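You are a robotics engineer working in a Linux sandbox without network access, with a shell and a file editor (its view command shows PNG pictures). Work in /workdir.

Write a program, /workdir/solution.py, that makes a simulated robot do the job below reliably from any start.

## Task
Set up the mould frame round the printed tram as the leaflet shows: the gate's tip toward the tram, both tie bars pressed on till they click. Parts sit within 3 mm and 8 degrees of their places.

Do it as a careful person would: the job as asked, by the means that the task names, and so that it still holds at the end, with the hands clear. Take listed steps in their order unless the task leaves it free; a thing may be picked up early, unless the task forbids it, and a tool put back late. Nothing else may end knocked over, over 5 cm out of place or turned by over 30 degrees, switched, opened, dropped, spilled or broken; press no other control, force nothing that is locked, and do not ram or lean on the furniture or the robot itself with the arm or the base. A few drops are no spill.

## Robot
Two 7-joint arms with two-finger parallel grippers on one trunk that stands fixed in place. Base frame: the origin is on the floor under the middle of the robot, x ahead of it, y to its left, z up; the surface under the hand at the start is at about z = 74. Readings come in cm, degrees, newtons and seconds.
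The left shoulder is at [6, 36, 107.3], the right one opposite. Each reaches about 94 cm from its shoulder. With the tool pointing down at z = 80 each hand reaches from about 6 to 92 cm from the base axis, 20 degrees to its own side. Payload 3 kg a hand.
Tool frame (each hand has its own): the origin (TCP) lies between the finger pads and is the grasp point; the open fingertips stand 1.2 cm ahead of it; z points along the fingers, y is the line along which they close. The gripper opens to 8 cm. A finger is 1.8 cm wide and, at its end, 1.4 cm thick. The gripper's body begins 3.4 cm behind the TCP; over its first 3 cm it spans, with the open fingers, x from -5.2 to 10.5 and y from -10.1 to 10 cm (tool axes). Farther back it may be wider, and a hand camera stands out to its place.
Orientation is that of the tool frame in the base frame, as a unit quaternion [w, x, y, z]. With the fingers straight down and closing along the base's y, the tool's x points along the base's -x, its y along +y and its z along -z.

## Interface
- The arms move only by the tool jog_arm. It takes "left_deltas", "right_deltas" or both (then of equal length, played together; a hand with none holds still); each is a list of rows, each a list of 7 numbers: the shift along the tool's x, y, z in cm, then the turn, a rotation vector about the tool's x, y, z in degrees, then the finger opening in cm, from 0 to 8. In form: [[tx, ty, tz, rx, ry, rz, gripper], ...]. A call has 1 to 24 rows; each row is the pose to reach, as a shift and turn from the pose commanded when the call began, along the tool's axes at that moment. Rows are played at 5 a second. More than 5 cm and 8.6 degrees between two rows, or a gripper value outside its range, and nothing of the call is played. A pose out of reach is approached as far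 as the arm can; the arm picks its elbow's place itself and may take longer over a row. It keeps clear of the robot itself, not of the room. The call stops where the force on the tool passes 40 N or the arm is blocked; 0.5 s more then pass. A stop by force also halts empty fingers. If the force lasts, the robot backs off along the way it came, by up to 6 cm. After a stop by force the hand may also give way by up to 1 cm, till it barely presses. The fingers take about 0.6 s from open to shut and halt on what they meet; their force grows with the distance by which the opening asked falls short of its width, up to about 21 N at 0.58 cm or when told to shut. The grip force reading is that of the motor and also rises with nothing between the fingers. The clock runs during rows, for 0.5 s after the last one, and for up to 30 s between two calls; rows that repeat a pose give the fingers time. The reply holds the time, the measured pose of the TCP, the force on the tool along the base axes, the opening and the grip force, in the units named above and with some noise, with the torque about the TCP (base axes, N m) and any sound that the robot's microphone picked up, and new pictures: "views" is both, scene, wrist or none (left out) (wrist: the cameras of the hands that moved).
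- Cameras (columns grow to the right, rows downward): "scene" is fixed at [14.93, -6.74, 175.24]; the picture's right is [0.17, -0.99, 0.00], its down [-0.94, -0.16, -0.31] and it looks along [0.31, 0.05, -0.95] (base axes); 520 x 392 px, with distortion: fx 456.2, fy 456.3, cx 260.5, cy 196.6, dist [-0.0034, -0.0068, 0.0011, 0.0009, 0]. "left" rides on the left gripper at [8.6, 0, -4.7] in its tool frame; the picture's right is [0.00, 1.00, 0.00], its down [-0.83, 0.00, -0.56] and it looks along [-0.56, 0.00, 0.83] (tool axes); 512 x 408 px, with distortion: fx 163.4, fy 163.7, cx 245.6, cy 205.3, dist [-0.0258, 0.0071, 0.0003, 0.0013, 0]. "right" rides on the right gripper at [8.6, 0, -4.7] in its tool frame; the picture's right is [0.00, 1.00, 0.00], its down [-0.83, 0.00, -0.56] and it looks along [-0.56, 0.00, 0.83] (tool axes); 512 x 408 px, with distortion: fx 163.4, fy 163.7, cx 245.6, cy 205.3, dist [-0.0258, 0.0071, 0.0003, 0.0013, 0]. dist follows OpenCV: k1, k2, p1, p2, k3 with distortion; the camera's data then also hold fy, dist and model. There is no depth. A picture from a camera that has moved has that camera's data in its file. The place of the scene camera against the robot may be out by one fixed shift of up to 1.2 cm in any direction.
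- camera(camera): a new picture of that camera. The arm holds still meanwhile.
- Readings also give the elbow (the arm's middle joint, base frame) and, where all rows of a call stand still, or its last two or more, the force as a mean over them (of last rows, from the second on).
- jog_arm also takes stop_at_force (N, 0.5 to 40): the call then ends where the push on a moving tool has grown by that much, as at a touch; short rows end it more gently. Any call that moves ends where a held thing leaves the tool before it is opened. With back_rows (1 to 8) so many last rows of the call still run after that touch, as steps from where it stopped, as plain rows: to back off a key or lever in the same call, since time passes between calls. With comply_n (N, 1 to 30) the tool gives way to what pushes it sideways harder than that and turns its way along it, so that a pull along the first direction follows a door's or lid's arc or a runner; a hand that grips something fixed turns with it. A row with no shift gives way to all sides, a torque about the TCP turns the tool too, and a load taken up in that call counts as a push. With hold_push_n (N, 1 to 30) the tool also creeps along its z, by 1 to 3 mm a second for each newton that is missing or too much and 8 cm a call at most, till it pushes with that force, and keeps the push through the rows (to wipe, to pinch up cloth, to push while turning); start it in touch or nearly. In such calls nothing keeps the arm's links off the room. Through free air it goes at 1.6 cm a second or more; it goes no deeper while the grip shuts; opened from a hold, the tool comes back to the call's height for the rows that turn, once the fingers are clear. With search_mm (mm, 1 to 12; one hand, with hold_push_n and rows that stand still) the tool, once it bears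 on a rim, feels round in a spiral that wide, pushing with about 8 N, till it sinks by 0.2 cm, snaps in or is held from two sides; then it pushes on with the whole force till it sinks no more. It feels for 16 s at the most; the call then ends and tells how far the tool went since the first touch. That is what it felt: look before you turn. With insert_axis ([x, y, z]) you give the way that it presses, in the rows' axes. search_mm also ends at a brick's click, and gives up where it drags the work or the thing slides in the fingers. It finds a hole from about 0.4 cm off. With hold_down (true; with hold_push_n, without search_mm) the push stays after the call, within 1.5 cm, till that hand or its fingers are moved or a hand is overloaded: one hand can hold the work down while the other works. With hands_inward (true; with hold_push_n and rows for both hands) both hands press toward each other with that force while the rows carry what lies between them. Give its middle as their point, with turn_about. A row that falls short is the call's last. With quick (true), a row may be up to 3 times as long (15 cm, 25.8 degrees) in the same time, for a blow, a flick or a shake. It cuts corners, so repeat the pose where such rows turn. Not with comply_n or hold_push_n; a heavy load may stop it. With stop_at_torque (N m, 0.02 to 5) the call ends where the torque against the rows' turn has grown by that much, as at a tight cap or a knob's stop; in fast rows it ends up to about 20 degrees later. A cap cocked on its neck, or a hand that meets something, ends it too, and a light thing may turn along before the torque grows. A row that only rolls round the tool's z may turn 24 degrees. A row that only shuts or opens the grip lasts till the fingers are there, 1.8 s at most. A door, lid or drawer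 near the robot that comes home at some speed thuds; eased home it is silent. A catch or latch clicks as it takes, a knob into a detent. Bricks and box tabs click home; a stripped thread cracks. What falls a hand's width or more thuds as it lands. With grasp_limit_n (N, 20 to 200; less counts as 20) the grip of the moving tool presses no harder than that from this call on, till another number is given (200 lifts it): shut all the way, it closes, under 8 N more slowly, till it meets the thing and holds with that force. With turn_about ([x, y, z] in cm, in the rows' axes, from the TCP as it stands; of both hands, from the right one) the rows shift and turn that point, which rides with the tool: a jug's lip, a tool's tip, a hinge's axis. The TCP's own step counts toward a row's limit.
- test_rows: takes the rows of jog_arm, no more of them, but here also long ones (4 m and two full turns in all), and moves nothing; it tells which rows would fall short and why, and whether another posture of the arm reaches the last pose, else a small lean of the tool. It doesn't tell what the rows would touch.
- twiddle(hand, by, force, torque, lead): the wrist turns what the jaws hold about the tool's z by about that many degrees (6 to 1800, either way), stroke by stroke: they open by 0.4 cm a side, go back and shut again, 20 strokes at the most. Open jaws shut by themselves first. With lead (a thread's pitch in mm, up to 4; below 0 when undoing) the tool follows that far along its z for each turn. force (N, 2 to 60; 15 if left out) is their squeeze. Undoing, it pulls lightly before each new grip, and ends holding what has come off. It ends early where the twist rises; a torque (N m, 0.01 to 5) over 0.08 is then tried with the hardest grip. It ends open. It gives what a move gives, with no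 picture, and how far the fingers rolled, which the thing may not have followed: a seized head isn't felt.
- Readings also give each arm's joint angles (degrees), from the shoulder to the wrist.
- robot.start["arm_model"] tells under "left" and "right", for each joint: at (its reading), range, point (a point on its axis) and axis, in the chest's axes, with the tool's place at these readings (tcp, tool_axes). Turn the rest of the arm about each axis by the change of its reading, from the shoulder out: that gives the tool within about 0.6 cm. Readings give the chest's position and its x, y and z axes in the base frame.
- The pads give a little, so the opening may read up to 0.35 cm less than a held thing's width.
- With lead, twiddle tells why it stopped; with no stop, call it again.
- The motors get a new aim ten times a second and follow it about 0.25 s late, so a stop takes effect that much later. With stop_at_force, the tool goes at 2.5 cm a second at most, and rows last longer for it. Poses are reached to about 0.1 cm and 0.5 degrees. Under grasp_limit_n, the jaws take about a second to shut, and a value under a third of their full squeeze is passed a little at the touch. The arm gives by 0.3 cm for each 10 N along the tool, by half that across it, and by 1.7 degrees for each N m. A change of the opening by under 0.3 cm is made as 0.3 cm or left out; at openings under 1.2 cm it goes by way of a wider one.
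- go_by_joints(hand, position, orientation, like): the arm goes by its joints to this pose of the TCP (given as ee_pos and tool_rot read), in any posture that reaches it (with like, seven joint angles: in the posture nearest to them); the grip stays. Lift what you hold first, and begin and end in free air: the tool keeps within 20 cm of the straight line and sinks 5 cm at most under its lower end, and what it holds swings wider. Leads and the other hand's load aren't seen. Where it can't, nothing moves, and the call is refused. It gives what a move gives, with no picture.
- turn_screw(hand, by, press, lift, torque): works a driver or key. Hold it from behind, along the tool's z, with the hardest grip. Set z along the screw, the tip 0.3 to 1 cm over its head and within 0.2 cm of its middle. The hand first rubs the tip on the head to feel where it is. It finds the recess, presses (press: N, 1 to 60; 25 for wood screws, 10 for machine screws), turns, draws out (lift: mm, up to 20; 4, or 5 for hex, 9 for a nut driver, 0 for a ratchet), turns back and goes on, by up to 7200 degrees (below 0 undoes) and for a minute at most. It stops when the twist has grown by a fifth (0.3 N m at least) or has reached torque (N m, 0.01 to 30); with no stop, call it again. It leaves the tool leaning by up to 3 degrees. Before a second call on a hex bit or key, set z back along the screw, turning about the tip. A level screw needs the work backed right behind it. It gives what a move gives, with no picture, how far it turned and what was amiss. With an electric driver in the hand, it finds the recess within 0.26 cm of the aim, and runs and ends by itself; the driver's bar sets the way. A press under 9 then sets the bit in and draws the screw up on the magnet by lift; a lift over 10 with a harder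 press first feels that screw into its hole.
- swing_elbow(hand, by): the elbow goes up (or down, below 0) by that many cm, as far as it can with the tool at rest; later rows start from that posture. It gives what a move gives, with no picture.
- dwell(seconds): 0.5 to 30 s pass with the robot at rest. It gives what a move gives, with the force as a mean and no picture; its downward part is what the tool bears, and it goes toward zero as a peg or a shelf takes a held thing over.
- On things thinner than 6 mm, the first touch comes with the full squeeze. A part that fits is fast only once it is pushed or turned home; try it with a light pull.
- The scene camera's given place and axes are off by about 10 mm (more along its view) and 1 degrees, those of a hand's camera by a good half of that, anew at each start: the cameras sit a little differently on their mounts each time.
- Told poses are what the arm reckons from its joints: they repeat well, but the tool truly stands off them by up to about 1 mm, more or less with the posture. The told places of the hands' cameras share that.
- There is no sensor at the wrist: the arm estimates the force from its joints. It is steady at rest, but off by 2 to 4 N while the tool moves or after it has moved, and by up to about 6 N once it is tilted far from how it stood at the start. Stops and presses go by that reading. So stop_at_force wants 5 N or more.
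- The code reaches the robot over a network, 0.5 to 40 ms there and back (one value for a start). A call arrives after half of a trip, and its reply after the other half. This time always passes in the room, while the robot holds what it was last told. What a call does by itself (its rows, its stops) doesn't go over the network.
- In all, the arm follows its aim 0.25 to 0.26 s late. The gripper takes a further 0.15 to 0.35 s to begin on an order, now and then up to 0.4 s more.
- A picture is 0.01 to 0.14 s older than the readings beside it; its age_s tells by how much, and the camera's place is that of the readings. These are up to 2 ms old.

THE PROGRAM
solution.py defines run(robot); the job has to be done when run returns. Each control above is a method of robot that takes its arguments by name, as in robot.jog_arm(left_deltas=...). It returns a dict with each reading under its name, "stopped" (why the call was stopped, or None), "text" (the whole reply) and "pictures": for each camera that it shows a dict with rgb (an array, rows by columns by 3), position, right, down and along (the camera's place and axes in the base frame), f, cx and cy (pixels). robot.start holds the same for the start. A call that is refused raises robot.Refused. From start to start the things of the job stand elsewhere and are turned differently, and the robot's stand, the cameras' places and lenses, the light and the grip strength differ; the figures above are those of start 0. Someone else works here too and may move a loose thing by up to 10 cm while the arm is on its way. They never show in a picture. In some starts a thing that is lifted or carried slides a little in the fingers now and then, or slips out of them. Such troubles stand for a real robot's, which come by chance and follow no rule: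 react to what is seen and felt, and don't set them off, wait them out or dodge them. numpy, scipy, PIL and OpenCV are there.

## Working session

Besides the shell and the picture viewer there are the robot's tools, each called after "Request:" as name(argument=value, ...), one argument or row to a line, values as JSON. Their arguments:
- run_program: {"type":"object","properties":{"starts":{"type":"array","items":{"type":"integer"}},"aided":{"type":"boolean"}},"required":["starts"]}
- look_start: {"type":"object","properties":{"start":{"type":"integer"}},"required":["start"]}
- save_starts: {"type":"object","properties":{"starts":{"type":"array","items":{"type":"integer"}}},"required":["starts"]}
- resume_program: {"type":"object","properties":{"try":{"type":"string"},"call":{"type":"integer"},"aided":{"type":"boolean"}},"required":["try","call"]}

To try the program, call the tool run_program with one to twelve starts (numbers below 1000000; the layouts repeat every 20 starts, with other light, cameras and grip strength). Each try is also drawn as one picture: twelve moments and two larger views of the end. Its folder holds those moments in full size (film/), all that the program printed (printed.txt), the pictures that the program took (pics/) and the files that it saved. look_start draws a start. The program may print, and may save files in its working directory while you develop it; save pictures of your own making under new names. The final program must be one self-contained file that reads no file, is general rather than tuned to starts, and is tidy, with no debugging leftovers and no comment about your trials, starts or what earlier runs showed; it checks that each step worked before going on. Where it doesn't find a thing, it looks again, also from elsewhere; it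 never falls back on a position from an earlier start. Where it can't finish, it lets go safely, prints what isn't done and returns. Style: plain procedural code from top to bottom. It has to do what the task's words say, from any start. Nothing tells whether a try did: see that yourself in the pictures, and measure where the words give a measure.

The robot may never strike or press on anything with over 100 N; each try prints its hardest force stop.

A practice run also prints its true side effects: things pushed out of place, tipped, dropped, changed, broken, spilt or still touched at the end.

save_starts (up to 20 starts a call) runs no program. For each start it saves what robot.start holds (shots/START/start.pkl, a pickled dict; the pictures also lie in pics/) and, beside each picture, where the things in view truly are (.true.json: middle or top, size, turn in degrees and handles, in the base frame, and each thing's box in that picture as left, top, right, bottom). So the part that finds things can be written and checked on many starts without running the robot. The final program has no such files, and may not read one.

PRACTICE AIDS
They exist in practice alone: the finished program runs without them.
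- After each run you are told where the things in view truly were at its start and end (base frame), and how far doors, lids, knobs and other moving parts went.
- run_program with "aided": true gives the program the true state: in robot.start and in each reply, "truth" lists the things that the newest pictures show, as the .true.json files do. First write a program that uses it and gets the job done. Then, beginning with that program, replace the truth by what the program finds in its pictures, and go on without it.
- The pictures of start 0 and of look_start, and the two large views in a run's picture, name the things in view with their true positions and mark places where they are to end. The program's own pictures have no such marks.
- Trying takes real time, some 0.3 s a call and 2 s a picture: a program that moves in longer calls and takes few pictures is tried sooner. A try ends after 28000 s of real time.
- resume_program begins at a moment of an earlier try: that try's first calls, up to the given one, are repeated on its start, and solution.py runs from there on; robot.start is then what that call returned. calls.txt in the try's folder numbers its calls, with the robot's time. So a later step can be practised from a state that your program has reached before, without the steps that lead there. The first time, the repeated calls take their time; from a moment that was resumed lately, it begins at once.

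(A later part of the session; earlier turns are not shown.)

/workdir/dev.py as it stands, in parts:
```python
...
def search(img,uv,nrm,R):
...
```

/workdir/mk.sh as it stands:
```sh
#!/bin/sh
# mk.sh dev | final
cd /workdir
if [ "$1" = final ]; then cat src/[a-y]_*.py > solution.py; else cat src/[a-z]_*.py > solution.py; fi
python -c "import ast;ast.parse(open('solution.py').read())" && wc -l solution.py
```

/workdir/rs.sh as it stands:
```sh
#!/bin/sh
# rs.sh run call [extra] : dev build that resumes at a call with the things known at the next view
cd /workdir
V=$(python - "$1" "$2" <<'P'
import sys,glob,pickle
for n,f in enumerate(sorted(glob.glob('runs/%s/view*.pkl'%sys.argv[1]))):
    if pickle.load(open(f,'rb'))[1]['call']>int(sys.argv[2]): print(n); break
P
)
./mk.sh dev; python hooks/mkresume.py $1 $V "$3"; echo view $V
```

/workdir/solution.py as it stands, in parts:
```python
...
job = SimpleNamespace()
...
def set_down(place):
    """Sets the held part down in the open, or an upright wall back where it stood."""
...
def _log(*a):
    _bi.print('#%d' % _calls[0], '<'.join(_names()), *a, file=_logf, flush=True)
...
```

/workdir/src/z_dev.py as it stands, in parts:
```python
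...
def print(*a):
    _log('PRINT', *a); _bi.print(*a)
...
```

Request:
resume_program(
  try="019_start65",
  call=163,
  aided=true,
)

```text
start 65: the program ran to its end; ended at 459 s after 140 calls; force stops 0; side effects: none; picture: runs/022_start65/film.png
truly, at the start (base frame, cm): parting bed middle [55.2, -15.8, 75.1], turned -76.0 degrees; printed tram middle [35.3, -28.1, 75.1], turned 42.0 degrees; pouring gate middle [38.7, 5.8, 74.9], turned 137.0 degrees; locating cone middle [35.5, -22.5, 74.8], turned -78.0 degrees; locating cone middle [34.1, -17.9, 74.8], turned -119.0 degrees; locating cone middle [41.0, -7.6, 74.8], turned 15.0 degrees; long mould wall middle [54.1, 26.0, 77.3], turned -101.0 degrees; long mould wall middle [49.5, 26.8, 77.3], turned -101.0 degrees; short mould wall middle [45.0, 27.7, 77.3], turned -101.0 degrees; short mould wall middle [40.5, 28.6, 77.3], turned -101.0 degrees; tie bar middle [39.2, 14.1, 74.6], turned 29.0 degrees; tie bar middle [62.5, 33.8, 74.6], turned -109.0 degrees; dust filter middle [51.8, -30.5, 75.0], turned 90.0 degrees; filter housing middle [61.8, -36.5, 76.0], turned -95.0 degrees; filter fan middle [44.8, -37.0, 75.0], turned -78.0 degrees; slotted block middle [47.3, 27.3, 74.9], turned -101.0 degrees
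truly, at the end (base frame, cm): parting bed middle [52.8, 5.0, 76.3], turned -90.0 degrees; printed tram middle [52.8, 5.6, 77.4], turned -90.0 degrees; pouring gate middle [38.7, 5.8, 74.9], turned 137.0 degrees; locating cone middle [51.0, 9.7, 77.6], turned -60.0 degrees; locating cone middle [54.7, 2.2, 77.6], turned -90.0 degrees; locating cone middle [54.6, 9.7, 77.6], turned 16.0 degrees; long mould wall middle [54.1, 26.0, 77.3], turned -101.0 degrees; long mould wall middle [49.5, 26.8, 77.3], turned -101.0 degrees; short mould wall middle [45.0, 27.7, 77.3], turned -101.0 degrees; short mould wall middle [40.5, 28.6, 77.3], turned -101.0 degrees; tie bar middle [39.2, 14.1, 74.6], turned 29.0 degrees; tie bar middle [62.5, 33.8, 74.6], turned -109.0 degrees; yellow lead middle [43.5, 64.0, 74.3]; green lead middle [43.6, 49.0, 74.3]; filter chassis middle [51.8, -52.0, 75.0], turned -90.0 degrees; red lead middle [43.5, 79.0, 74.3]
tram: it slipped out of the fingers
Not done: gate, long wall, long wall, short wall, short wall, tie bar, tie bar
```

```bash
cd /workdir && cat > lg.sh <<'E'
#!/bin/sh
# main events of a run
grep -h "FIND_LYING\|CHOOSE\|PRINT\|DROP\|IN_PLACE\|OPEN_SPOT\|search=\|40 N\|thud" /workdir/runs/$1*/log.txt | sed 's/ [a-z_]*<[a-z_]* / /' | cut -c1-${2:-190}
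E
chmod +x lg.sh; ./lg.sh 022; python ev.py 022; ./rs.sh 019_start71 377
```

```text
#17 FIND_LYING L0 v3+4 tram (38.99 -29.19 75.09) rest3 tilt 172 s0.64 TRUE [39.1, -29.3, 75.1] tilt 180 
#17 CHOOSE tram (39.00 -29.34 76.18|-164.8 t7.7) right cost 0.8 grip (-2.28 0.00 -0.06|-0.0 t40.0) open 3.4 TURN -80 lean 38 
#30 PRINT tram: it slipped out of the fingers
#45 FIND_LYING L1 v12+4 tram (38.73 -28.93 75.06) rest3 tilt 175 s0.65 TRUE [38.8, -29.0, 75.1] tilt 180 
#45 CHOOSE tram (38.74 -29.03 76.16|-168.5 t5.3) right cost 0.9 grip (0.00 1.49 0.59|-90.0 t50.0) open 6.5 TURN -80 lean 45 
#54 OPEN_SPOT (61.00 -14.08 75.31|180.0 t80.0) 
#75 FIND_LYING L2 v21+4 tram (60.98 -13.01 75.04) rest1 tilt 90 s0.71 TRUE [61.0, -13.0, 75.0] tilt 90 
#75 CHOOSE tram (61.03 -14.11 75.04|-177.7 t90.0) left cost 0.2 grip (0.00 0.56 1.23|-90.0 t70.0) open 6.5 TURN 70 lean -20 
#88 OPEN_SPOT (44.62 -13.00 74.31|90.0 t20.0) 
#114 FIND_LYING L3 v30+4 tram (44.61 -13.01 75.10) rest0 tilt 0 s0.94 TRUE [44.6, -13.0, 75.1] tilt 0 
#114 CHOOSE tram (44.61 -13.01 74.00|88.4 t0.0) right cost 0.1 grip (0.00 0.00 1.90|180.0 t0.0) open 3.4  
#137 IN_PLACE tram True 
#140 PRINT Not done: gate, long wall, long wall, short wall, short wall, tie bar, tie bar
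022_start65 FAILED cones@v38/38 [77.6, 77.6, 77.6] #17 turn tram -80; #30 tram: it slipped out of the fingers; #45 turn tram -80; #75 turn tram 70; #140 Not done: gate, long wall, long wall, short wall, short wall, tie bar, tie bar
1793 solution.py
view 89
```

Request:
resume_program(
  try="019_start71",
  call=377,
  aided=true,
)

```text
start 71: the program ran to its end; ended at 759 s after 115 calls; force stops 0; side effects: none; picture: runs/023_start71/film.png
truly, at the start (base frame, cm): parting bed middle [71.9, -3.6, 75.1], turned -78.0 degrees; printed tram middle [49.4, -0.1, 75.1], turned 144.0 degrees; pouring gate middle [47.5, -15.2, 74.9], turned 48.0 degrees; locating cone middle [55.5, -16.1, 74.8], turned -81.0 degrees; locating cone middle [60.9, -23.9, 74.8], turned 52.0 degrees; locating cone middle [45.2, -9.6, 74.8], turned 91.0 degrees; long mould wall middle [71.8, 18.7, 77.3], turned -90.0 degrees; long mould wall middle [67.2, 18.7, 77.3], turned -90.0 degrees; short mould wall middle [62.6, 18.7, 77.3], turned -90.0 degrees; short mould wall middle [58.0, 18.6, 77.3], turned -90.0 degrees; tie bar middle [65.3, 32.1, 74.6], turned 79.0 degrees; tie bar middle [47.2, 12.2, 74.6], turned 0.0 degrees; slotted block middle [64.9, 18.7, 74.9], turned -90.0 degrees; green plug middle [60.2, 40.7, 74.7], turned -90.0 degrees; green lead middle [48.6, 44.0, 74.3]; green plug middle [60.2, 47.3, 74.7], turned -90.0 degrees
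truly, at the end (base frame, cm): parting bed middle [57.8, 0.0, 76.3], turned -90.0 degrees; printed tram middle [57.8, 0.6, 77.4], turned 90.0 degrees; locating cone middle [59.6, 4.7, 77.6], turned 81.0 degrees; long mould wall middle [54.7, 0.0, 77.7], turned -90.0 degrees; long mould wall middle [61.0, 0.0, 77.7], turned -90.0 degrees; short mould wall middle [57.8, 7.2, 77.7], turned 0.0 degrees; short mould wall middle [57.8, -7.2, 77.7], turned -180.0 degrees; tie bar middle [57.8, 7.2, 81.1], turned -90.0 degrees; tie bar middle [57.8, -7.2, 81.1], turned 90.0 degrees; filter fan middle [49.8, -42.0, 75.0], turned -78.0 degrees; filter chassis middle [56.8, -57.0, 75.0], turned -90.0 degrees
The mould frame is set up.
```

```bash
cd /workdir && ./lg.sh 023 | head -20; cat >> hooks/drop.py <<'E'
_fill1 = fill
def fill(kind, place):
    ok = _fill1(kind, place)
    if not ok:
        _log('PRINT', 'GAVE UP', kind)
        if job.load: set_down(place)
    return ok or kind in ('cone', 'tram', 'gate', 'tie bar')
E
./mk.sh dev; cat hooks/drop.py >> solution.py
```

```text
#16 FIND_LYING L0 v3+4 tie bar (54.91 26.16 74.71) rest3 tilt 180 s1.06 TRUE [54.9, 26.1, 74.6] tilt 180 2s
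#16 CHOOSE tie bar (54.91 26.16 75.36|19.3 t0.0) left cost 0.5 grip (0.24 0.00 -0.25|-0.0 t20.0) open 3.2 TURN 90 lean -20 
#26 OPEN_SPOT (46.67 18.44 78.03|31.1 t90.0) 
#50 FIND_LYING L1 v12+4 tie bar (47.02 19.08 78.09) rest4 tilt 90 s1.11 TRUE [47.0, 19.0, 78.0] tilt 90 2s
#50 CHOOSE tie bar (46.70 18.51 78.09|-29.7 t90.0) left cost 0.1 grip (-0.83 0.00 1.57|0.0 t50.0) open 3.2 TURN 90 lean -40 
#59 OPEN_SPOT (51.00 -19.00 74.00|30.0 t0.0) 
#82 FIND_LYING L2 v21+4 tie bar (51.48 -18.79 74.70) rest0 tilt 0 s0.76 TRUE [51.4, -18.7, 74.6] tilt 0 2s
#82 CHOOSE tie bar (51.48 -18.79 74.05|29.9 t0.0) right cost 0.4 grip (0.00 0.00 1.35|180.0 t0.0) open 3.2  
#115 PRINT The mould frame is set up.
1793 solution.py
```

Request:
run_program(
  starts=[20,21,22],
  aided=true,
)

```text
start 20: the program ran to its end; ended at 2158 s after 1309 calls; force stops 0; side effects: none; picture: runs/024_start20/film.png
truly, at the start (base frame, cm): parting bed middle [66.2, -24.2, 75.1], turned -96.0 degrees; printed tram middle [60.8, 2.5, 75.1], turned 73.0 degrees; pouring gate middle [67.8, -6.8, 74.9], turned 36.0 degrees; locating cone middle [58.8, -12.8, 74.8], turned -63.0 degrees; locating cone middle [40.1, -16.6, 74.8], turned 0.0 degrees; locating cone middle [48.1, -21.7, 74.8], turned -35.0 degrees; long mould wall middle [47.7, 20.3, 77.3], turned -62.0 degrees; long mould wall middle [43.6, 18.2, 77.3], turned -62.0 degrees; short mould wall middle [39.5, 16.0, 77.3], turned -62.0 degrees; short mould wall middle [35.5, 13.9, 77.3], turned -62.0 degrees; tie bar middle [66.0, 24.0, 74.6], turned -35.0 degrees; tie bar middle [41.5, -10.3, 74.6], turned -24.0 degrees; green plug middle [55.2, 40.7, 74.7], turned -90.0 degrees; green plug middle [55.2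, 47.3, 74.7], turned -90.0 degrees; filter housing middle [61.8, -41.5, 76.0], turned -95.0 degrees; dust filter middle [51.8, -35.5, 75.0], turned 90.0 degrees
truly, at the end (base frame, cm): parting bed middle [52.8, 0.0, 76.3], turned -90.0 degrees; printed tram middle [52.7, 0.6, 77.4], turned 90.0 degrees; pouring gate middle [52.7, -4.0, 77.2], turned -90.0 degrees; locating cone middle [50.9, 4.7, 77.6], turned -16.0 degrees; long mould wall middle [54.8, 0.2, 80.4], turned -90.0 degrees; long mould wall middle [49.7, 0.0, 77.7], turned -90.0 degrees; short mould wall middle [39.5, 16.0, 77.3], turned -62.0 degrees; short mould wall middle [35.4, 13.9, 77.3], turned -62.0 degrees; tie bar middle [66.0, 24.0, 74.6], turned -35.0 degrees; tie bar middle [41.5, -10.3, 74.6], turned -24.0 degrees; yellow lead middle [43.6, 59.0, 74.3]; red lead middle [43.5, 74.0, 74.3]; filter chassis middle [51.8, -57.0, 75.0], turned -90.0 degrees; green lead middle [43.6, 44.0, 74.3]; filter fan middle [44.8, -42.0, 75.0], turned -78.0 degrees; yellow plug middle [55.1, 62.3, 74.7], turned -90.0 degrees
bed: the fingers did not shut on it
bed: it slipped out of the fingers
cone: it slipped out of the fingers
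cone: it slipped out of the fingers
cone: it slipped out of the fingers
tram: it slipped out of the fingers
gate: it slipped out of the fingers
long wall: it slipped out of the fingers
long wall: it does not go in
long wall: it slipped out of the fingers
long wall: it does not go in
long wall: it does not go in
long wall: it does not go in
long wall: it does not go in
long wall: it does not go in
long wall: it does not go in
long wall: it does not go in
long wall: it does not go in
long wall: it does not go in
long wall: it does not go in
long wall: it does not go in
long wall: it does not go in
long wall: it does not go in
Not done: long wall, short wall, short wall, tie bar, tie bar

start 21: the program crashed; ended at 1807 s after 1044 calls; force stops 0; side effects: none; picture: runs/024_start21/film.png
truly, at the start (base frame, cm): parting bed middle [39.7, 8.8, 75.1], turned 15.0 degrees; printed tram middle [58.5, -16.5, 75.1], turned -91.0 degrees; pouring gate middle [39.1, -14.6, 74.9], turned -40.0 degrees; locating cone middle [69.2, -2.9, 74.8], turned -120.0 degrees; locating cone middle [54.3, -18.5, 74.8], turned -7.0 degrees; locating cone middle [42.0, -3.9, 74.8], turned 21.0 degrees; long mould wall middle [61.4, 26.8, 77.3], turned -123.0 degrees; long mould wall middle [57.6, 29.3, 77.3], turned -123.0 degrees; short mould wall middle [53.7, 31.8, 77.3], turned -123.0 degrees; short mould wall middle [49.8, 34.3, 77.3], turned -123.0 degrees; tie bar middle [40.2, 20.6, 74.6], turned 126.0 degrees; tie bar middle [58.9, -7.0, 74.6], turned 166.0 degrees; dust filter middle [51.8, -25.5, 75.0], turned 90.0 degrees; filter housing middle [61.8, -31.5, 76.0], turned -95.0 degrees; slotted block middle [55.6, 30.6, 74.9], turned -123.0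 degrees; filter fan middle [44.8, -32.0, 75.0], turned -78.0 degrees
truly, at the end (base frame, cm): parting bed middle [52.8, 10.0, 76.3], turned -90.0 degrees; printed tram middle [52.8, 10.6, 77.4], turned -90.0 degrees; pouring gate middle [53.1, 5.9, 77.5], turned -91.0 degrees; locating cone middle [54.6, 14.7, 77.6], turned -74.0 degrees; locating cone middle [54.5, 18.8, 75.9], turned 137.0 degrees; locating cone middle [51.0, 14.7, 77.6], turned 37.0 degrees; long mould wall middle [61.4, 26.8, 77.3], turned -123.0 degrees; long mould wall middle [57.6, 29.3, 77.3], turned -123.0 degrees; short mould wall middle [53.7, 31.8, 77.3], turned -123.0 degrees; short mould wall middle [49.8, 34.3, 77.3], turned -123.0 degrees; tie bar middle [40.2, 20.6, 74.6], turned 126.0 degrees; tie bar middle [58.9, -7.0, 74.6], turned 166.0 degrees; slotted block middle [55.6, 30.6, 74.9], turned -123.0 degrees; dust filter middle [51.8, -25.5, 75.0], turned 90.0 degrees; mould leaflet middle [82.4, 16.3, 87.3], turned -91.0 degrees; filter fan middle [44.8, -32.0, 75.0], turned -78.0 degrees
bed: it slipped out of the fingers
bed: it is not to be seen
bed: it is not to be seen
bed: it is not to be seen
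bed: it is not to be seen
cone: it slipped out of the fingers
cone: it does not go in
cone: it does not go in
cone: it slipped out of the fingers
cone: there is no room for the hand beside it
cone: there is no room for the hand beside it
cone: there is no room for the hand beside it
cone: there is no room for the hand beside it
cone: there is no room for the hand beside it
cone: there is no room for the hand beside it
cone: there is no room for the hand beside it
cone: there is no room for the hand beside it
cone: there is no room for the hand beside it
cone: there is no room for the hand beside it
cone: there is no room for the hand beside it
cone: there is no room for the hand beside it
cone: there is no room for the hand beside it
cone: there is no room for the hand beside it
tram: it slipped out of the fingers
gate: it slipped out of the fingers
Traceback (most recent call last):
  File "solution.py", line 1788, in run
    _run(_Robot(robot))
    ~~~~^^^^^^^^^^^^^^^
  File "solution.py", line 1685, in run
    while steps and fill(*steps[0]):
                    ~~~~^^^^^^^^^^^
  File "solution.py", line 1824, in fill
    ok = _fill1(kind, place)
  File "solution.py", line 1821, in fill
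    return _fill(kind, place)
  File "solution.py", line 1640, in fill
    plan = choose(kind, place)
  File "solution.py", line 1748, in wrapped
    t = _tm.process_time(); r = f(*a, **k); t = _tm.process_time() - t
                                ~^^^^^^^^^
  File "solution.py", line 1620, in choose
    best = planner(part, place, make_room(besides(part)), best.cost if best else 20) or best
           ~~~~~~~^^^^^^^^^^^^^^^^^^^^^^^^^^^^^^^^^^^^^^^^^^^^^^^^^^^^^^^^^^^^^^^^^^
  File "solution.py", line 1359, in plan_push
    faces = ConvexHull(corners[:, :2] - part.pose[:2, 3]).equations
            ~~~~~~~~~~^^^^^^^^^^^^^^^^^^^^^^^^^^^^^^^^^^^
  File "scipy/spatial/_qhull.pyx", line 2492, in scipy.spatial._qhull.ConvexHull.__init__
  File "scipy/spatial/_qhull.pyx", line 280, in scipy.spatial._qhull._Qhull.__init__
ValueError: No points given

start 22: the program ran to its end; ended at 2129 s after 1305 calls; force stops 8, the hardest at 42 N; side effects: none; picture: runs/024_start22/film.png
truly, at the start (base frame, cm): parting bed middle [76.3, -19.8, 75.1], turned -87.0 degrees; printed tram middle [65.3, -21.3, 75.1], turned 10.0 degrees; pouring gate middle [44.5, -23.1, 74.9], turned 34.0 degrees; locating cone middle [48.8, -3.3, 74.8], turned -118.0 degrees; locating cone middle [52.6, 4.1, 74.8], turned -6.0 degrees; locating cone middle [72.7, 3.9, 74.8], turned -101.0 degrees; long mould wall middle [62.5, 17.2, 77.3], turned -100.0 degrees; long mould wall middle [58.0, 18.0, 77.3], turned -100.0 degrees; short mould wall middle [53.4, 18.8, 77.3], turned -100.0 degrees; short mould wall middle [48.9, 19.6, 77.3], turned -100.0 degrees; tie bar middle [86.9, 16.2, 74.6], turned -119.0 degrees; tie bar middle [71.2, 9.7, 74.6], turned 59.0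 degrees; green plug middle [65.2, 35.7, 74.7], turned -90.0 degrees; green plug middle [65.2, 42.3, 74.7], turned -90.0 degrees; green lead middle [53.6, 39.0, 74.3]; slotted block middle [55.7, 18.4, 74.9], turned -100.0 degrees
truly, at the end (base frame, cm): parting bed middle [62.8, -5.0, 76.3], turned -90.0 degrees; printed tram middle [62.8, -4.4, 77.4], turned -90.0 degrees; pouring gate middle [62.8, -9.1, 77.2], turned -90.0 degrees; locating cone middle [62.8, -0.3, 77.5], turned 15.0 degrees; locating cone middle [64.7, -7.8, 77.6], turned 132.0 degrees; locating cone middle [79.4, 0.4, 74.7], turned -47.0 degrees; long mould wall middle [61.1, -26.5, 74.2], turned -30.0 degrees; long mould wall middle [59.7, -5.0, 77.7], turned -90.0 degrees; short mould wall middle [53.4, 18.8, 77.3], turned -100.0 degrees; short mould wall middle [48.9, 19.6, 77.3], turned -100.0 degrees; tie bar middle [86.9, 16.2, 74.6], turned -119.0 degrees; tie bar middle [71.2, 9.7, 74.6], turned 59.0 degrees; yellow lead middle [53.6, 54.0, 74.3]; red lead middle [53.5, 69.0, 74.3]; filter fan middle [54.8, -47.0, 75.0], turned -78.0 degrees
bed: it slipped out of the fingers
cone: it slipped out of the fingers
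cone: it does not go in
cone: it slipped out of the fingers
cone: it does not go in
cone: it does not go in
cone: it does not go in
cone: it does not go in
cone: it does not go in
cone: it does not go in
cone: it does not go in
cone: it does not go in
cone: it does not go in
cone: it does not go in
cone: it slipped out of the fingers
cone: the arm fell short of its aim
cone: the arm cannot get clear
cone: the arm cannot get clear
cone: it slipped out of the fingers
tram: it slipped out of the fingers
gate: it slipped out of the fingers
long wall: it slipped out of the fingers
long wall: it slipped out of the fingers
long wall: it is not where it was seen
long wall: the arm was stopped (stopped in row 2 (left hand): the force on the tool passed its limit at 41 N (the readings are from after the stop); the commanded pose is now the measured one)
long wall: the arm was stopped (stopped in row 2 (left hand): the force on the tool passed its limit at 41 N (the readings are from after the stop); the commanded pose is now the measured one)
long wall: the arm was stopped (stopped in row 2 (left hand): the force on the tool passed its limit at 42 N (the readings are from after the stop); the commanded pose is now the measured one)
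long wall: the arm was stopped (stopped in row 2 (left hand): the force on the tool passed its limit at 41 N (the readings are from after the stop); the commanded pose is now the measured one)
long wall: the arm was stopped (stopped in row 2 (left hand): the force on the tool passed its limit at 42 N (the readings are from after the stop); the commanded pose is now the measured one)
long wall: the arm was stopped (stopped in row 2 (left hand): the force on the tool passed its limit at 41 N (the readings are from after the stop); the commanded pose is now the measured one)
long wall: it does not go in
Not done: long wall, short wall, short wall, tie bar, tie bar
```

```bash
cd /workdir && ./lg.sh 024_start20 165 | awk 'NR<=75'
```

```text
#54 CHOOSE bed (66.18 -24.08 74.05|-96.2 t0.4) right cost 1.2 grip (1.50 -0.00 1.45|-0.0 t0.0) open 7.1  
#67 PRINT bed: the fingers did not shut on it
#82 FIND_LYING L0 v29+4 bed (56.86 -24.05 75.13) rest0 tilt 0 s0.89 TRUE [56.9, -24.1, 75.1] tilt 0 3s
#82 CHOOSE bed (56.86 -24.05 74.02|-102.1 t0.0) right cost 0.2 grip (0.00 0.00 1.45|-0.0 t0.0) open 7.1  
#98 DROP bed (52.81 0.13 83.15|-90.1 t0.3)
#98 PRINT bed: it slipped out of the fingers
#117 FIND_LYING L1 v40+4 bed (52.86 0.02 76.35) rest0 tilt 0 s0.89 TRUE [52.8, 0.0, 76.3] tilt 0 4s
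#117 CHOOSE bed (52.86 0.02 75.23|-90.0 t0.0) left cost 0.5 grip (0.00 0.00 1.45|180.0 t0.0) open 7.1  
#139 IN_PLACE bed True 
#139 CHOOSE cone (40.16 -16.58 74.05|-1.4 t0.1) right cost 0.2 grip (0.00 0.00 1.35|-105.0 t0.0) open 2.8  
#150 DROP cone (40.14 -16.53 78.41|-106.8 t0.2)
#150 PRINT cone: it slipped out of the fingers
#165 FIND_LYING L2 v54+4 cone (42.70 -16.12 74.73) rest5 tilt 90 s0.87 TRUE [42.7, -16.1, 74.7] tilt 90 
#165 CHOOSE cone (48.14 -21.59 74.03|8.8 t0.1) right cost 0.2 grip (0.00 0.00 1.35|-120.0 t0.0) open 2.8  
#185 jog r hold_p=10 search=2.5 (50.94 4.69 78.15|-89.8 t0.7) miss [-0.08  0.   -0.59] F [ 1.8  2.  -1.2] w1.29 it sank and bears again, or is held from two sides; t
#188 IN_PLACE cone True 
#188 CHOOSE cone (42.66 -16.94 74.73|-105.4 t90.0) left cost 0.5 grip (0.87 0.00 1.12|180.0 t70.0) open 2.8 TURN 70 lean -20 
#200 OPEN_SPOT (46.76 -19.14 74.23|-150.0 t20.0) 
#223 FIND_LYING L3 v68+4 cone (46.91 -19.02 74.84) rest0 tilt 0 s1.00 TRUE [46.9, -19.1, 74.8] tilt 0 
#223 CHOOSE cone (46.91 -19.02 74.02|-147.0 t0.0) right cost 0.2 grip (0.00 0.00 1.35|30.0 t0.0) open 2.8  
#238 DROP cone (54.62 4.90 83.24|-89.8 t0.2)
#238 PRINT cone: it slipped out of the fingers
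#255 FIND_LYING L4 v77+4 cone (54.63 4.67 77.70) rest0 tilt 0 s0.86 TRUE [54.6, 4.7, 77.6] tilt 0 2s
#255 CHOOSE cone (54.63 4.67 76.88|172.8 t0.0) right cost 0.7 grip (0.00 0.00 1.35|45.0 t0.0) open 2.8  
#278 IN_PLACE cone True 
#278 CHOOSE cone (58.83 -12.68 74.02|2.8 t0.2) right cost 0.6 grip (0.00 0.00 1.35|-30.0 t0.0) open 2.8  
#289 DROP cone (56.60 -7.78 86.02|-66.2 t0.2)
#289 PRINT cone: it slipped out of the fingers
#304 FIND_LYING L5 v91+4 cone (57.57 -9.69 76.04) rest0 tilt 0 s0.92 TRUE [57.6, -9.8, 76.0] tilt 0 
#304 CHOOSE cone (57.57 -9.69 75.22|96.6 t0.0) right cost 1.7 grip (0.00 0.00 1.75|-165.0 t10.0) open 2.8  
#327 IN_PLACE cone True 
#327 CHOOSE tram (60.79 2.61 74.00|73.4 t1.3) left cost 2.8 grip (-0.80 0.00 2.55|-0.0 t0.0) open 3.4  
#341 DROP tram (52.86 -0.21 83.77|89.8 t0.2)
#341 PRINT tram: it slipped out of the fingers
#361 FIND_LYING L6 v105+4 tram (52.65 0.50 77.83) rest0 tilt 14 s1.07 TRUE [52.6, 0.5, 77.8] tilt 15 3s
#361 CHOOSE tram (52.40 0.43 76.76|80.7 t14.1) right cost 0.7 grip (0.00 0.00 2.20|180.0 t0.0) open 3.4  
#386 IN_PLACE tram True 
#386 CHOOSE gate (68.57 -6.14 73.99|35.9 t0.4) right cost 3.5 grip (0.00 0.00 1.90|165.0 t0.0) open 3.7 RELAY 
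#395 OPEN_SPOT (47.00 -19.00 74.00|120.0 t0.0) 
#416 FIND_LYING L7 v119+4 gate (47.47 -19.88 74.97) rest0 tilt 0 s0.94 TRUE [47.5, -19.9, 74.9] tilt 0 
#416 CHOOSE gate (46.99 -19.01 74.00|119.3 t0.0) right cost 0.6 grip (0.00 0.00 1.90|-0.0 t0.0) open 3.2  
#430 DROP gate (50.02 -11.60 86.00|-160.9 t0.3)
#430 PRINT gate: it slipped out of the fingers
#445 FIND_LYING L8 v128+4 gate (50.70 -12.50 74.99) rest0 tilt 0 s0.93 TRUE [50.7, -12.6, 74.9] tilt 0 2s
#445 CHOOSE gate (49.71 -12.62 74.02|-173.0 t0.0) right cost 5.3 grip (-0.99 0.00 1.90|90.0 t10.0) open 5.2 RELAY 
#454 OPEN_SPOT (47.00 -19.00 74.00|-150.0 t0.0) 
#475 FIND_LYING L9 v137+4 gate (47.93 -18.50 74.99) rest0 tilt 0 s0.95 TRUE [47.9, -18.6, 74.9] tilt 0 
#475 CHOOSE gate (47.07 -18.99 74.01|-150.0 t0.0) right cost 0.4 grip (0.00 0.00 1.90|-0.0 t0.0) open 3.2  
#500 IN_PLACE gate True 
#500 CHOOSE long wall (47.73 20.30 74.90|117.9 t0.3) left cost 1.5 grip (0.00 0.00 5.00|-0.0 t0.0) open 1.8  
#521 DROP long wall (56.00 0.07 85.20|90.2 t0.1)
#521 PRINT long wall: it slipped out of the fingers
#539 FIND_LYING L10 v154+4 long wall (55.89 0.05 77.81) rest0 tilt 1 s0.93 TRUE [55.9, 0.0, 77.7] tilt 0 3s
#539 CHOOSE long wall (43.66 18.18 74.88|117.8 t0.2) left cost 1.8 grip (0.00 0.00 5.00|-0.0 t0.0) open 1.8  
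#565 jog l hold_p=10 search=2.5 (55.72 0.18 85.65|90.8 t0.9) miss [-0.33  0.22  0.03] F [-0.8 -0.8  0.7] w0.35 it sank and bears again, or is held from two sides; th
#566 PRINT long wall: it does not go in
#588 FIND_LYING L11 v166+4 long wall (43.80 18.15 77.41) rest0 tilt 4 s0.85 TRUE [43.8, 18.2, 77.4] tilt 4 
#588 CHOOSE long wall (55.87 0.06 75.26|-89.9 t0.5) left cost 2.0 grip (0.00 0.00 5.00|180.0 t0.0) open 1.8  
#616 IN_PLACE long wall True 
#616 CHOOSE long wall (43.62 18.06 74.86|117.7 t4.4) right cost 1.7 grip (0.00 0.00 5.00|180.0 t0.0) open 1.8  
#634 DROP long wall (49.67 0.09 88.10|-89.8 t0.4)
#634 PRINT long wall: it slipped out of the fingers
#652 FIND_LYING L12 v183+4 long wall (55.17 -0.25 78.45) rest0 tilt 11 s0.55 TRUE [56.0, 0.0, 77.7] tilt 0 3s
#652 CHOOSE long wall (54.69 -0.14 75.95|91.9 t11.1) left cost 8.3 grip (-2.00 0.00 5.00|-0.0 t10.0) open 1.8  4s
#675 jog l hold_p=10 search=2.5 (49.95 -2.13 85.80|91.2 t9.7) miss [ 0.21 -0.17 -0.13] F [-1.2  7.7  9.3] w0.35  ['the left tool went since the first touch: [0.19, -
#678 PRINT long wall: it does not go in
#702 FIND_LYING L13 v195+4 long wall (54.42 0.35 79.91) rest0 tilt 12 s0.82 TRUE [54.4, 0.4, 79.8] tilt 12 4s
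#702 CHOOSE long wall (53.89 0.46 77.42|90.5 t12.2) left cost 1.5 grip (0.00 0.00 5.00|-0.0 t0.0) open 1.8  
#726 jog l hold_p=10 search=2.5 (49.44 0.14 85.38|90.8 t0.7) miss [-0.21  0.16  0.02] F [ 1.7 -2.1  1. ] w0.37 it sank and bears again, or is held from two sides; th
#727 PRINT long wall: it does not go in
#749 FIND_LYING L14 v207+4 long wall (54.49 0.38 79.86) rest0 tilt 13 s0.87 TRUE [54.4, 0.4, 79.8] tilt 13 4s
#749 CHOOSE long wall (53.90 0.47 77.38|90.2 t13.4) right cost 1.5 grip (0.00 0.00 5.00|180.0 t0.0) open 1.8  
#772 jog r hold_p=10 search=2.5 (49.70 -0.06 85.93|-88.4 t0.8) miss [-0.03 -0.23  0.06] F [-1.3  1.6 -0.8] w0.35 it sank and bears again, or is held from two sides; 
#773 PRINT long wall: it does not go in
#797 FIND_LYING L15 v219+4 long wall (54.72 0.29 80.32) rest0 tilt 20 s0.85 TRUE [54.7, 0.3, 80.2] tilt 20 4s
```

```bash
cd /workdir && ./lg.sh 024_start21 165 | grep -v "no room\|NONE" | awk 'NR<=60'
```

```text
#55 CHOOSE bed (39.66 8.86 74.00|15.2 t0.1) left cost 0.3 grip (0.00 0.00 1.45|180.0 t0.0) open 7.1  
#66 DROP bed (51.80 9.97 84.66|97.4 t0.4)
#66 PRINT bed: it slipped out of the fingers
#82 FIND_LYING L0 v29+4 bed (48.37 9.03 79.47) rest1 tilt 107 s0.16 TRUE [49.7, 9.7, 81.5] tilt 0 5s
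#92 FIND_LYING L1 v33+4 bed (49.27 9.32 78.80) rest1 tilt 65 s0.18 TRUE [49.7, 9.7, 81.5] tilt 0 4s
#101 FIND_LYING L2 v37+4 bed (48.51 9.24 79.57) rest2 tilt 117 s0.12 TRUE [49.7, 9.7, 81.5] tilt 0 5s
#110 FIND_LYING L3 v41+4 bed (48.66 10.23 77.02) rest3 tilt 155 s0.21 TRUE [49.7, 9.7, 81.5] tilt 0 4s
#155 FIND_LYING L4 v60+4 bed (49.30 9.77 78.39) rest1 tilt 58 s0.13 TRUE [49.7, 9.7, 81.5] tilt 0 5s
#164 FIND_LYING L5 v64+4 bed (48.51 10.74 75.86) rest3 tilt 177 s0.20 TRUE [49.7, 9.7, 81.5] tilt 0 4s
#164 PRINT bed: it is not to be seen
#182 FIND_LYING L6 v71+4 bed (48.37 8.53 78.03) rest1 tilt 90 s0.11 TRUE [49.7, 9.7, 81.5] tilt 0 5s
#192 FIND_LYING L7 v75+4 bed (50.54 9.94 78.75) rest1 tilt 72 s0.12 TRUE [49.7, 9.7, 81.5] tilt 0 5s
#201 FIND_LYING L8 v79+4 bed (48.68 10.11 76.90) rest3 tilt 162 s0.22 TRUE [49.7, 9.7, 81.5] tilt 0 4s
#243 FIND_LYING L9 v98+4 bed (49.23 9.52 80.35) rest3 tilt 136 s0.19 TRUE [49.7, 9.7, 81.5] tilt 0 5s
#252 FIND_LYING L10 v102+4 bed (49.27 9.44 76.42) rest3 tilt 157 s0.20 TRUE [49.7, 9.7, 81.5] tilt 0 4s
#252 PRINT bed: it is not to be seen
#270 FIND_LYING L11 v109+4 bed (48.38 9.03 79.49) rest1 tilt 108 s0.16 TRUE [49.7, 9.7, 81.5] tilt 0 5s
#280 FIND_LYING L12 v113+4 bed (49.32 10.53 77.40) rest2 tilt 60 s0.17 TRUE [49.7, 9.7, 81.5] tilt 0 5s
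#289 FIND_LYING L13 v117+4 bed (48.66 9.92 76.92) rest3 tilt 161 s0.21 TRUE [49.7, 9.7, 81.5] tilt 0 4s
#331 FIND_LYING L14 v136+4 bed (48.33 9.36 77.64) rest2 tilt 91 s0.12 TRUE [49.7, 9.7, 81.5] tilt 0 5s
#340 FIND_LYING L15 v140+4 bed (48.61 10.03 76.38) rest3 tilt 180 s0.17 TRUE [49.7, 9.7, 81.5] tilt 0 4s
#340 PRINT bed: it is not to be seen
#358 FIND_LYING L16 v147+4 bed (47.91 9.46 77.85) rest1 tilt 90 s0.11 TRUE [49.7, 9.7, 81.5] tilt 0 5s
#368 FIND_LYING L17 v151+4 bed (50.88 10.23 78.84) rest1 tilt 108 s0.19 TRUE [49.7, 9.7, 81.5] tilt 0 5s
#377 FIND_LYING L18 v155+4 bed (50.69 10.45 79.62) rest1 tilt 113 s0.21 TRUE [49.7, 9.7, 81.5] tilt 0 5s
#386 FIND_LYING L19 v159+4 bed (48.62 9.91 77.08) rest3 tilt 155 s0.21 TRUE [49.7, 9.7, 81.5] tilt 0 4s
#428 FIND_LYING L20 v178+4 bed (49.14 9.80 78.37) rest2 tilt 60 s0.14 TRUE [49.7, 9.7, 81.5] tilt 0 5s
#437 FIND_LYING L21 v182+4 bed (48.50 10.68 75.88) rest3 tilt 177 s0.19 TRUE [49.7, 9.7, 81.5] tilt 0 4s
#437 PRINT bed: it is not to be seen
#455 FIND_LYING L22 v189+4 bed (48.38 8.96 79.50) rest2 tilt 107 s0.14 TRUE [49.7, 9.7, 81.5] tilt 0 5s
#465 FIND_LYING L23 v193+4 bed (49.48 10.00 77.80) rest2 tilt 61 s0.12 TRUE [49.7, 9.7, 81.5] tilt 0 5s
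#474 FIND_LYING L24 v197+4 bed (49.04 9.99 80.38) rest3 tilt 150 s0.19 TRUE [49.7, 9.7, 81.5] tilt 0 4s
#516 FIND_LYING L25 v216+4 bed (49.67 9.75 80.91) rest3 tilt 180 s0.88 TRUE [49.7, 9.7, 81.5] tilt 0 5s
#516 CHOOSE bed (49.68 9.75 82.03|-58.3 t0.2) left cost 0.0 grip (2.94 0.00 0.54|180.0 t40.0) open 7.1 TURN -90 lean 40 
#527 OPEN_SPOT (47.88 -9.00 80.94|0.0 t90.0) 
#549 FIND_LYING L26 v225+4 bed (48.38 -9.06 80.97) rest5 tilt 90 s0.64 TRUE [48.4, -9.1, 80.9] tilt 90 3s
#549 CHOOSE bed (49.49 -9.05 80.97|178.5 t90.0) left cost 0.3 grip (2.42 0.00 1.61|180.0 t40.0) open 7.1 TURN 90 lean -50 
#561 OPEN_SPOT (49.00 -11.00 74.00|-120.0 t0.0) 
#585 FIND_LYING L27 v234+4 bed (49.09 -10.98 75.11) rest0 tilt 0 s0.83 TRUE [49.1, -11.0, 75.1] tilt 0 3s
#623 CHOOSE bed (49.03 -11.00 73.97|-119.9 t0.4) right cost 0.3 grip (0.00 0.00 1.45|-0.0 t0.0) open 7.1  
#645 IN_PLACE bed True 
#645 CHOOSE cone (41.91 -3.84 73.99|2.5 t0.6) right cost 0.3 grip (0.00 0.00 1.35|-90.0 t0.0) open 2.8  
#662 DROP cone (50.99 14.66 79.39|-90.0 t0.6)
#662 PRINT cone: it slipped out of the fingers
#680 FIND_LYING L28 v265+4 cone (50.88 14.74 77.64) rest0 tilt 0 s0.93 TRUE [51.0, 14.7, 77.6] tilt 0 2s
#680 CHOOSE cone (54.25 -18.54 73.96|5.3 t1.1) right cost 0.6 grip (0.00 0.00 1.35|-150.0 t0.0) open 2.8  
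#701 jog r hold_p=10 search=2.5 (51.10 14.68 79.77|-89.4 t0.4) miss [ 0.06 -0.18  0.01] F [0.9 1.1 9.6] w1.26  ['the right tool went since the first touch: [0.04, -0
#704 PRINT cone: it does not go in
#704 OPEN_SPOT (47.00 -9.00 74.00|60.0 t0.0) 6s
#725 FIND_LYING L29 v276+4 cone (47.05 -9.01 74.83) rest0 tilt 0 s0.92 TRUE [47.1, -9.0, 74.8] tilt 0 
#725 CHOOSE cone (47.05 -9.01 74.01|54.7 t0.0) right cost 0.5 grip (0.00 0.00 1.35|-150.0 t0.0) open 2.8  
#745 jog r hold_p=10 search=2.5 (51.03 14.93 79.80|-89.0 t0.4) miss [-0.06  0.2   0.  ] F [-1.  -8.3 10.1] w1.26  ['the right tool went since the first touch: [-0.08
#748 PRINT cone: it does not go in
#748 OPEN_SPOT (47.00 -9.00 74.00|60.0 t0.0) 7s
#769 FIND_LYING L30 v287+4 cone (46.93 -9.01 74.76) rest0 tilt 0 s0.91 TRUE [47.0, -9.0, 74.8] tilt 0 
#769 CHOOSE cone (50.88 14.74 76.82|-7.6 t0.0) right cost 0.8 grip (0.00 0.00 1.35|-75.0 t0.0) open 2.8  
#796 IN_PLACE cone True 
#796 CHOOSE cone (46.93 -9.01 73.94|-144.5 t0.0) right cost 0.8 grip (0.00 0.00 1.55|30.0 t0.0) open 2.8  
#808 DROP cone (54.53 14.80 83.41|-134.8 t0.2)
#808 PRINT cone: it slipped out of the fingers
```

```bash
cd /workdir && for d in runs/0[01]* runs/02[0-3]*; do if [ -f $d/log.txt ] && grep -q "slipped" $d/log.txt; then echo "== $d"; grep -B4 "PRINT.*slipped" $d/log.txt | grep "jog\|slipped" | sed 's/ miss.* w/ w/' | cut -c1-190; fi; done | head -90
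```

```text
== runs/013_start23
#65 set_opening<pick jog r  (65.25 -18.56 75.45|33.2 t0.1) w5.70  
#66 move<pick jog r  (65.25 -18.57 78.49|33.2 t0.2) w4.55 the held thing left the tool; the commanded pose is now the measured one 
#67 fill<run PRINT bed: it slipped out of the fingers
== runs/013_start30
#68 move<travel jog r  (60.47 -21.22 87.99|-49.9 t0.3) w1.23 the held thing left the tool; the commanded pose is now the measured one ['heard: thud']
#69 fill<run PRINT bed: it slipped out of the fingers
== runs/014_start52
#62 set_opening<pick jog l  (59.13 -1.09 75.55|129.0 t0.3) w6.30  
#65 fill<run PRINT bed: it slipped out of the fingers
#289 set_opening<pick jog l  (38.12 24.01 79.38|102.3 t9.9) w0.34  
#292 fill<run PRINT short wall: it slipped out of the fingers
== runs/015_start50
#85 set_opening<pick jog r  (61.10 -22.83 75.52|137.7 t0.2) w5.68  
#88 fill<run PRINT bed: it slipped out of the fingers
== runs/017_start68
#64 set_opening<pick jog r  (58.00 -17.65 75.47|89.4 t0.3) w5.68  
#66 fill<run PRINT bed: it slipped out of the fingers
== runs/018_start61
#62 set_opening<pick jog l  (39.72 8.94 75.49|-165.1 t0.2) w5.70  
#63 move<pick jog l  (39.69 8.94 78.47|-165.1 t0.2) w5.70  
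#64 move<travel jog l  (39.66 8.93 83.96|-165.1 t0.2) w5.70  
#65 fill<run PRINT bed it slipped out of the fingers
#88 set_opening<pick jog r  (41.95 -3.81 75.35|-99.8 t0.1) w1.28  
#89 move<pick jog r  (41.96 -3.86 78.31|-99.8 t0.1) w1.28  
#90 move<travel jog r  (41.94 -3.82 83.97|-99.8 t0.1) w1.28  
#91 fill<run PRINT cone it slipped out of the fingers
#126 set_opening<pick jog r  (58.54 -16.59 75.95|-91.5 t0.3) w1.92  
#127 move<pick jog r  (58.47 -16.57 78.94|-91.5 t0.3) w1.92  
#128 move<travel jog r  (58.52 -16.56 86.02|-91.5 t0.3) w1.92  
#129 fill<run PRINT tram it slipped out of the fingers
#149 set_opening<pick jog r  (39.79 -15.22 75.87|-40.0 t0.3) w1.73  
#150 move<pick jog r  (39.78 -15.27 78.85|-40.0 t0.3) w1.73  
#151 move<travel jog r  (39.79 -15.24 85.98|-40.1 t0.1) w1.73  
#152 fill<run PRINT gate it slipped out of the fingers
#178 set_opening<pick jog l  (61.39 26.85 79.34|57.1 t0.2) w0.35  
#179 move<pick jog l  (61.35 26.82 82.34|57.1 t0.2) w0.35  
#180 move<travel jog l  (61.42 26.85 87.95|57.1 t0.2) w0.35  
#181 fill<run PRINT long wall it slipped out of the fingers
#206 set_opening<pick jog l  (57.58 29.45 79.57|57.2 t0.1) w0.35  
#207 move<pick jog l  (57.50 29.45 82.57|57.2 t0.1) w0.35  
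#208 move<travel jog l  (57.53 29.44 87.98|57.2 t0.1) w0.35  
#209 fill<run PRINT long wall it slipped out of the fingers
#234 set_opening<pick jog l  (49.77 34.37 79.34|-123.1 t0.3) w0.35  
#235 fill<run PRINT short wall it slipped out of the fingers
#260 set_opening<pick jog l  (53.65 31.95 79.67|-123.2 t0.3) w0.35  
#261 move<pick jog l  (53.63 31.93 82.64|-123.2 t0.3) w0.35  
#262 move<travel jog l  (53.62 31.96 84.05|-123.2 t0.3) w0.35  
#263 fill<run PRINT short wall it slipped out of the fingers
#286 set_opening<pick jog l  (40.06 20.63 75.35|35.7 t0.1) w1.73  
#287 move<pick jog l  (40.03 20.62 78.36|35.7 t0.1) w1.73  
#288 move<travel jog l  (40.01 20.58 84.03|35.7 t0.1) w1.73  
#289 fill<run PRINT tie bar it slipped out of the fingers
#315 set_opening<pick jog l  (58.87 -6.97 75.53|75.6 t0.1) w1.73  
#316 fill<run PRINT tie bar it slipped out of the fingers
== runs/018_start66
#67 set_opening<pick jog r  (58.09 -23.52 75.53|175.5 t0.3) w5.69  
#68 move<pick jog r  (58.05 -23.52 78.47|175.5 t0.3) w5.69  
#69 move<travel jog r  (58.06 -23.54 84.01|175.4 t0.3) w5.69  
#70 fill<run PRINT bed it slipped out of the fingers
#96 set_opening<pick jog r  (33.15 -3.52 75.27|-74.8 t0.2) w1.25  
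#97 move<pick jog r  (33.12 -3.54 78.32|-74.8 t0.2) w1.25  
#98 move<travel jog r  (33.15 -3.53 83.94|-74.8 t0.2) w1.25  
#99 fill<run PRINT cone it slipped out of the fingers
#139 set_opening<pick jog l  (39.21 6.29 75.78|-169.5 t10.0) w3.67  
#140 move<pick jog l  (39.21 6.34 78.68|-169.4 t10.0) w3.67  
#141 move<travel jog l  (39.20 6.30 86.02|-169.5 t10.0) w3.67  
#142 fill<run PRINT gate it slipped out of the fingers
#168 set_opening<pick jog l  (55.66 18.04 79.46|59.2 t0.1) w0.31  
#169 move<pick jog l  (55.66 18.06 82.48|59.2 t0.1) w0.31  
#170 move<travel jog l  (55.63 18.04 88.01|59.2 t0.1) w0.31  
#171 fill<run PRINT long wall it slipped out of the fingers
#196 set_opening<pick jog l  (51.73 20.35 79.44|59.3 t0.3) w0.31  
#197 move<pick jog l  (51.73 20.35 82.46|59.4 t0.1) w0.31  
#198 move<travel jog l  (51.73 20.35 88.00|59.4 t0.1) w0.31  
#199 fill<run PRINT long wall it slipped out of the fingers
#221 set_opening<pick jog l  (43.82 25.10 79.43|-121.0 t0.1) w0.31  
#222 move<pick jog l  (43.81 25.11 82.40|-121.0 t0.1) w0.31  
#223 move<travel jog l  (43.84 25.07 88.02|-121.0 t0.1) w0.31  
#224 fill<run PRINT short wall it slipped out of the fingers
#248 set_opening<pick jog l  (47.75 22.68 79.43|-120.7 t0.2) w0.31  
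#249 move<pick jog l  (47.72 22.75 82.44|-120.7 t0.2) w0.31  
#250 move<travel jog l  (47.72 22.74 83.99|-120.7 t0.5) w0.31  
#251 fill<run PRINT short wall it slipped out of the fingers
#277 set_opening<pick jog r  (59.63 -3.18 75.37|-93.0 t0.2) w1.72  
#278 move<pick jog r  (59.62 -3.12 78.35|-93.0 t0.2) w1.72  
#279 move<travel jog r  (59.68 -3.19 84.05|-93.0 t0.2) w1.72  
#280 fill<run PRINT tie bar it slipped out of the fingers
#303 set_opening<pick jog l  (64.57 7.23 75.76|144.4 t20.0) w1.76  
#304 move<pick jog l  (64.52 7.19 78.79|144.4 t20.0) w1.72  
```

```bash
cd /workdir && python - <<'E'
import glob,re,numpy as np
for d in sorted(glob.glob('runs/0*')):
    if d[5:8] in ('018','024'): continue
    try: raw=open(d+'/raw.txt').read()
    except: continue
    calls=re.split(r'\n(?=#\d+ )',raw)
    def get(c,k): 
        m=re.search(k+r': (.*)',c); return eval(m.group(1)) if m else None
    for i,c in enumerate(calls):
        if 'left the tool' in c:
            for hand in ('left','right'):
                j=i-1
                if not get(calls[j],hand+'_grasp_force') or get(calls[j],hand+'_grasp_force')<8: continue
                while j>0 and (get(calls[j-1],hand+'_grasp_force') or 9)>8: j-=1
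                p0=np.array(get(calls[j],hand+'_ee_pos')); p1=np.array(get(c,hand+'_ee_pos'))
                print(d[5:],i+1,hand,'w',get(calls[j],hand+'_grip_width'),'F',get(calls[j],hand+'_grasp_force'),'dt %.1f'%(get(c,'time')-get(calls[j],'time')),'calls',i-j,'dxy %.1f z %.1f'%(np.hypot(*(p1-p0)[:2]),p1[2]-74),'t',get(c,'time'))
E
grep -c SLID runs/01[3-9]*/log.txt | grep -v ":0"
```

```text
013_start23 66 right w 7.1 F 0.0 dt 2.9 calls 3 dxy 0.0 z 4.5 t 111.5
runs/013_start23/log.txt:8
runs/013_start25/log.txt:7
runs/013_start30/log.txt:2
runs/013_start32/log.txt:6
runs/014_start40/log.txt:2
runs/014_start43/log.txt:1
runs/014_start44/log.txt:2
runs/014_start45/log.txt:2
runs/014_start46/log.txt:2
runs/014_start52/log.txt:2
runs/015_start42/log.txt:6
runs/015_start50/log.txt:1
runs/015_start53/log.txt:3
runs/015_start54/log.txt:1
runs/015_start55/log.txt:6
runs/015_start56/log.txt:2
runs/017_start58/log.txt:1
runs/017_start59/log.txt:2
runs/017_start62/log.txt:1
runs/017_start67/log.txt:1
runs/017_start68/log.txt:3
runs/017_start75/log.txt:1Traceback (most recent call last):
  File "<stdin>", line 16, in <module>
TypeError: unsupported operand type(s) for -: 'float' and 'NoneType'
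```

```bash
cd /workdir && python - <<'E'
import glob,re,numpy as np
for d in sorted(glob.glob('runs/0*')):
    if d[5:8] in ('018','024'): continue
    try: raw=open(d+'/raw.txt').read(); log=open(d+'/log.txt').read().split('\n')
    except: continue
    calls={int(c[1:].split(' ')[0]):c for c in re.split(r'\n(?=#\d+ )',raw)}
    def get(c,k): 
        m=re.search(k+r': (.*)',c); return eval(m.group(1)) if m else None
    g=None
    for l in log:
        if 'set_opening<pick' in l: g=int(l.split()[0][1:]); hand={'l':'left','r':'right'}[l.split()[3]]
        if 'PRINT' in l and 'slipped' in l:
            i=int(l.split()[0][1:]); c=calls[i]
            p0=np.array(get(calls[g],hand+'_ee_pos')); p1=np.array(get(c,hand+'_ee_pos'))
            print(d[5:],l.split('PRINT')[1][:12],i,hand,'w',get(calls[g],hand+'_grip_width'),'F',get(calls[g],hand+'_grasp_force'),'dt %.1f'%(get(c,'time')-get(calls[g],'time')),'calls',i-g,'dxy %.1f z %.1f'%(np.hypot(*(p1-p0)[:2]),p1[2]-74),'t',get(c,'time'),'left the tool' in c, get(c,hand+'_grip_width'))
E
grep -h SLID runs/017*/log.txt runs/019*/log.txt | cut -c1-170 | head -20
```

```text
013_start23  bed: it sli 67 right w 5.7 F 39.0 dt 3.2 calls 2 dxy 0.1 z 14.0 t 113.5 False 0.0
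013_start30  bed: it sli 69 right w 5.87 F 39.0 dt 6.9 calls 4 dxy 12.1 z 14.1 t 111.1 False 0.0
014_start52  bed: it sli 65 left w 6.3 F 39.9 dt 4.3 calls 3 dxy 20.1 z 6.0 t 90.5 True 0.0
014_start52  short wall: 292 left w 0.34 F 40.2 dt 3.4 calls 3 dxy 4.0 z 11.0 t 393.1 True 0.0
015_start50  bed: it sli 88 right w 5.68 F 43.3 dt 4.1 calls 3 dxy 4.4 z 10.2 t 131.4 True 0.0
017_start68  bed: it sli 66 right w 5.68 F 41.3 dt 2.5 calls 2 dxy 0.1 z 12.0 t 97.0 True 2.34
019_start60  short wall: 298 right w 0.32 F 32.7 dt 4.7 calls 3 dxy 15.6 z 12.1 t 435.6 True 0.0
019_start65  tram: it sl 163 left w 1.91 F 32.1 dt 3.0 calls 2 dxy 0.0 z 12.0 t 231.2 True 0.0
019_start65  tram: it sl 180 right w 1.93 F 32.4 dt 1.2 calls 1 dxy 0.1 z 5.0 t 254.0 True 0.0
019_start71  tie bar: it 377 left w 1.86 F 37.6 dt 6.4 calls 4 dxy 16.3 z 6.0 t 550.2 True 0.0
022_start65  tram: it sl 30 right w 1.91 F 32.4 dt 1.2 calls 1 dxy 0.1 z 5.3 t 282.0 True 0.0
#322 line_up<put_in HAND fit131 short wall v81 H0 0.94 [0.01 0.01 0.03] H1 1.00 [-0.04  0.23 -0.  ] SLID [-0.04  0.23 -0.  ]
#245 line_up<put_in HAND fit137 long wall v63 H0 0.69 [ 0.01 -0.01 -0.24] H1 0.85 [ 0.    0.43 -0.01] SLID [ 0.    0.43 -0.01]
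#303 line_up<put_in HAND fit157 short wall v75 H0 0.93 [0.01 0.06 0.01] H1 0.99 [-0.13  0.31 -0.  ] SLID [-0.13  0.31 -0.  ]
#301 line_up<put_in HAND fit125 short wall v75 H0 0.82 [ 0.01 -0.07 -0.02] H1 0.93 [-0.04  0.35 -0.  ] SLID [-0.04  0.35 -0.  ]
#462 line_up<put_in HAND fit179 short wall v119 H0 0.91 [ 0.01 -0.01  0.23] H1 0.97 [-0.09  0.23  0.  ] SLID [-0.09  0.23  0.  ]
#331 line_up<put_in HAND fit129 short wall v80 H0 0.75 [ 0.01 -0.08 -0.18] H1 0.87 [-0.09  0.36  0.  ] SLID [-0.09  0.36  0.  ]
#385 line_up<put_in HAND fit147 tie bar v89 H0 0.23 [ 0.01 -0.05 -0.22] H1 0.67 [ 0.13  0.33 -0.  ] SLID [ 0.13  0.33 -0.  ]
#388 line_up<put_in HAND fit149 tie bar v90 H0 0.68 [ 0.02 -0.02  0.04] H1 0.76 [ 0.04  0.13 -0.  ] SLID [ 0.04  0.13 -0.  ]
#319 line_up<put_in HAND fit133 short wall v80 H0 0.87 [ 0.01 -0.04 -0.  ] H1 0.96 [-0.13  0.44  0.01] SLID [-0.13  0.44  0.01]
```

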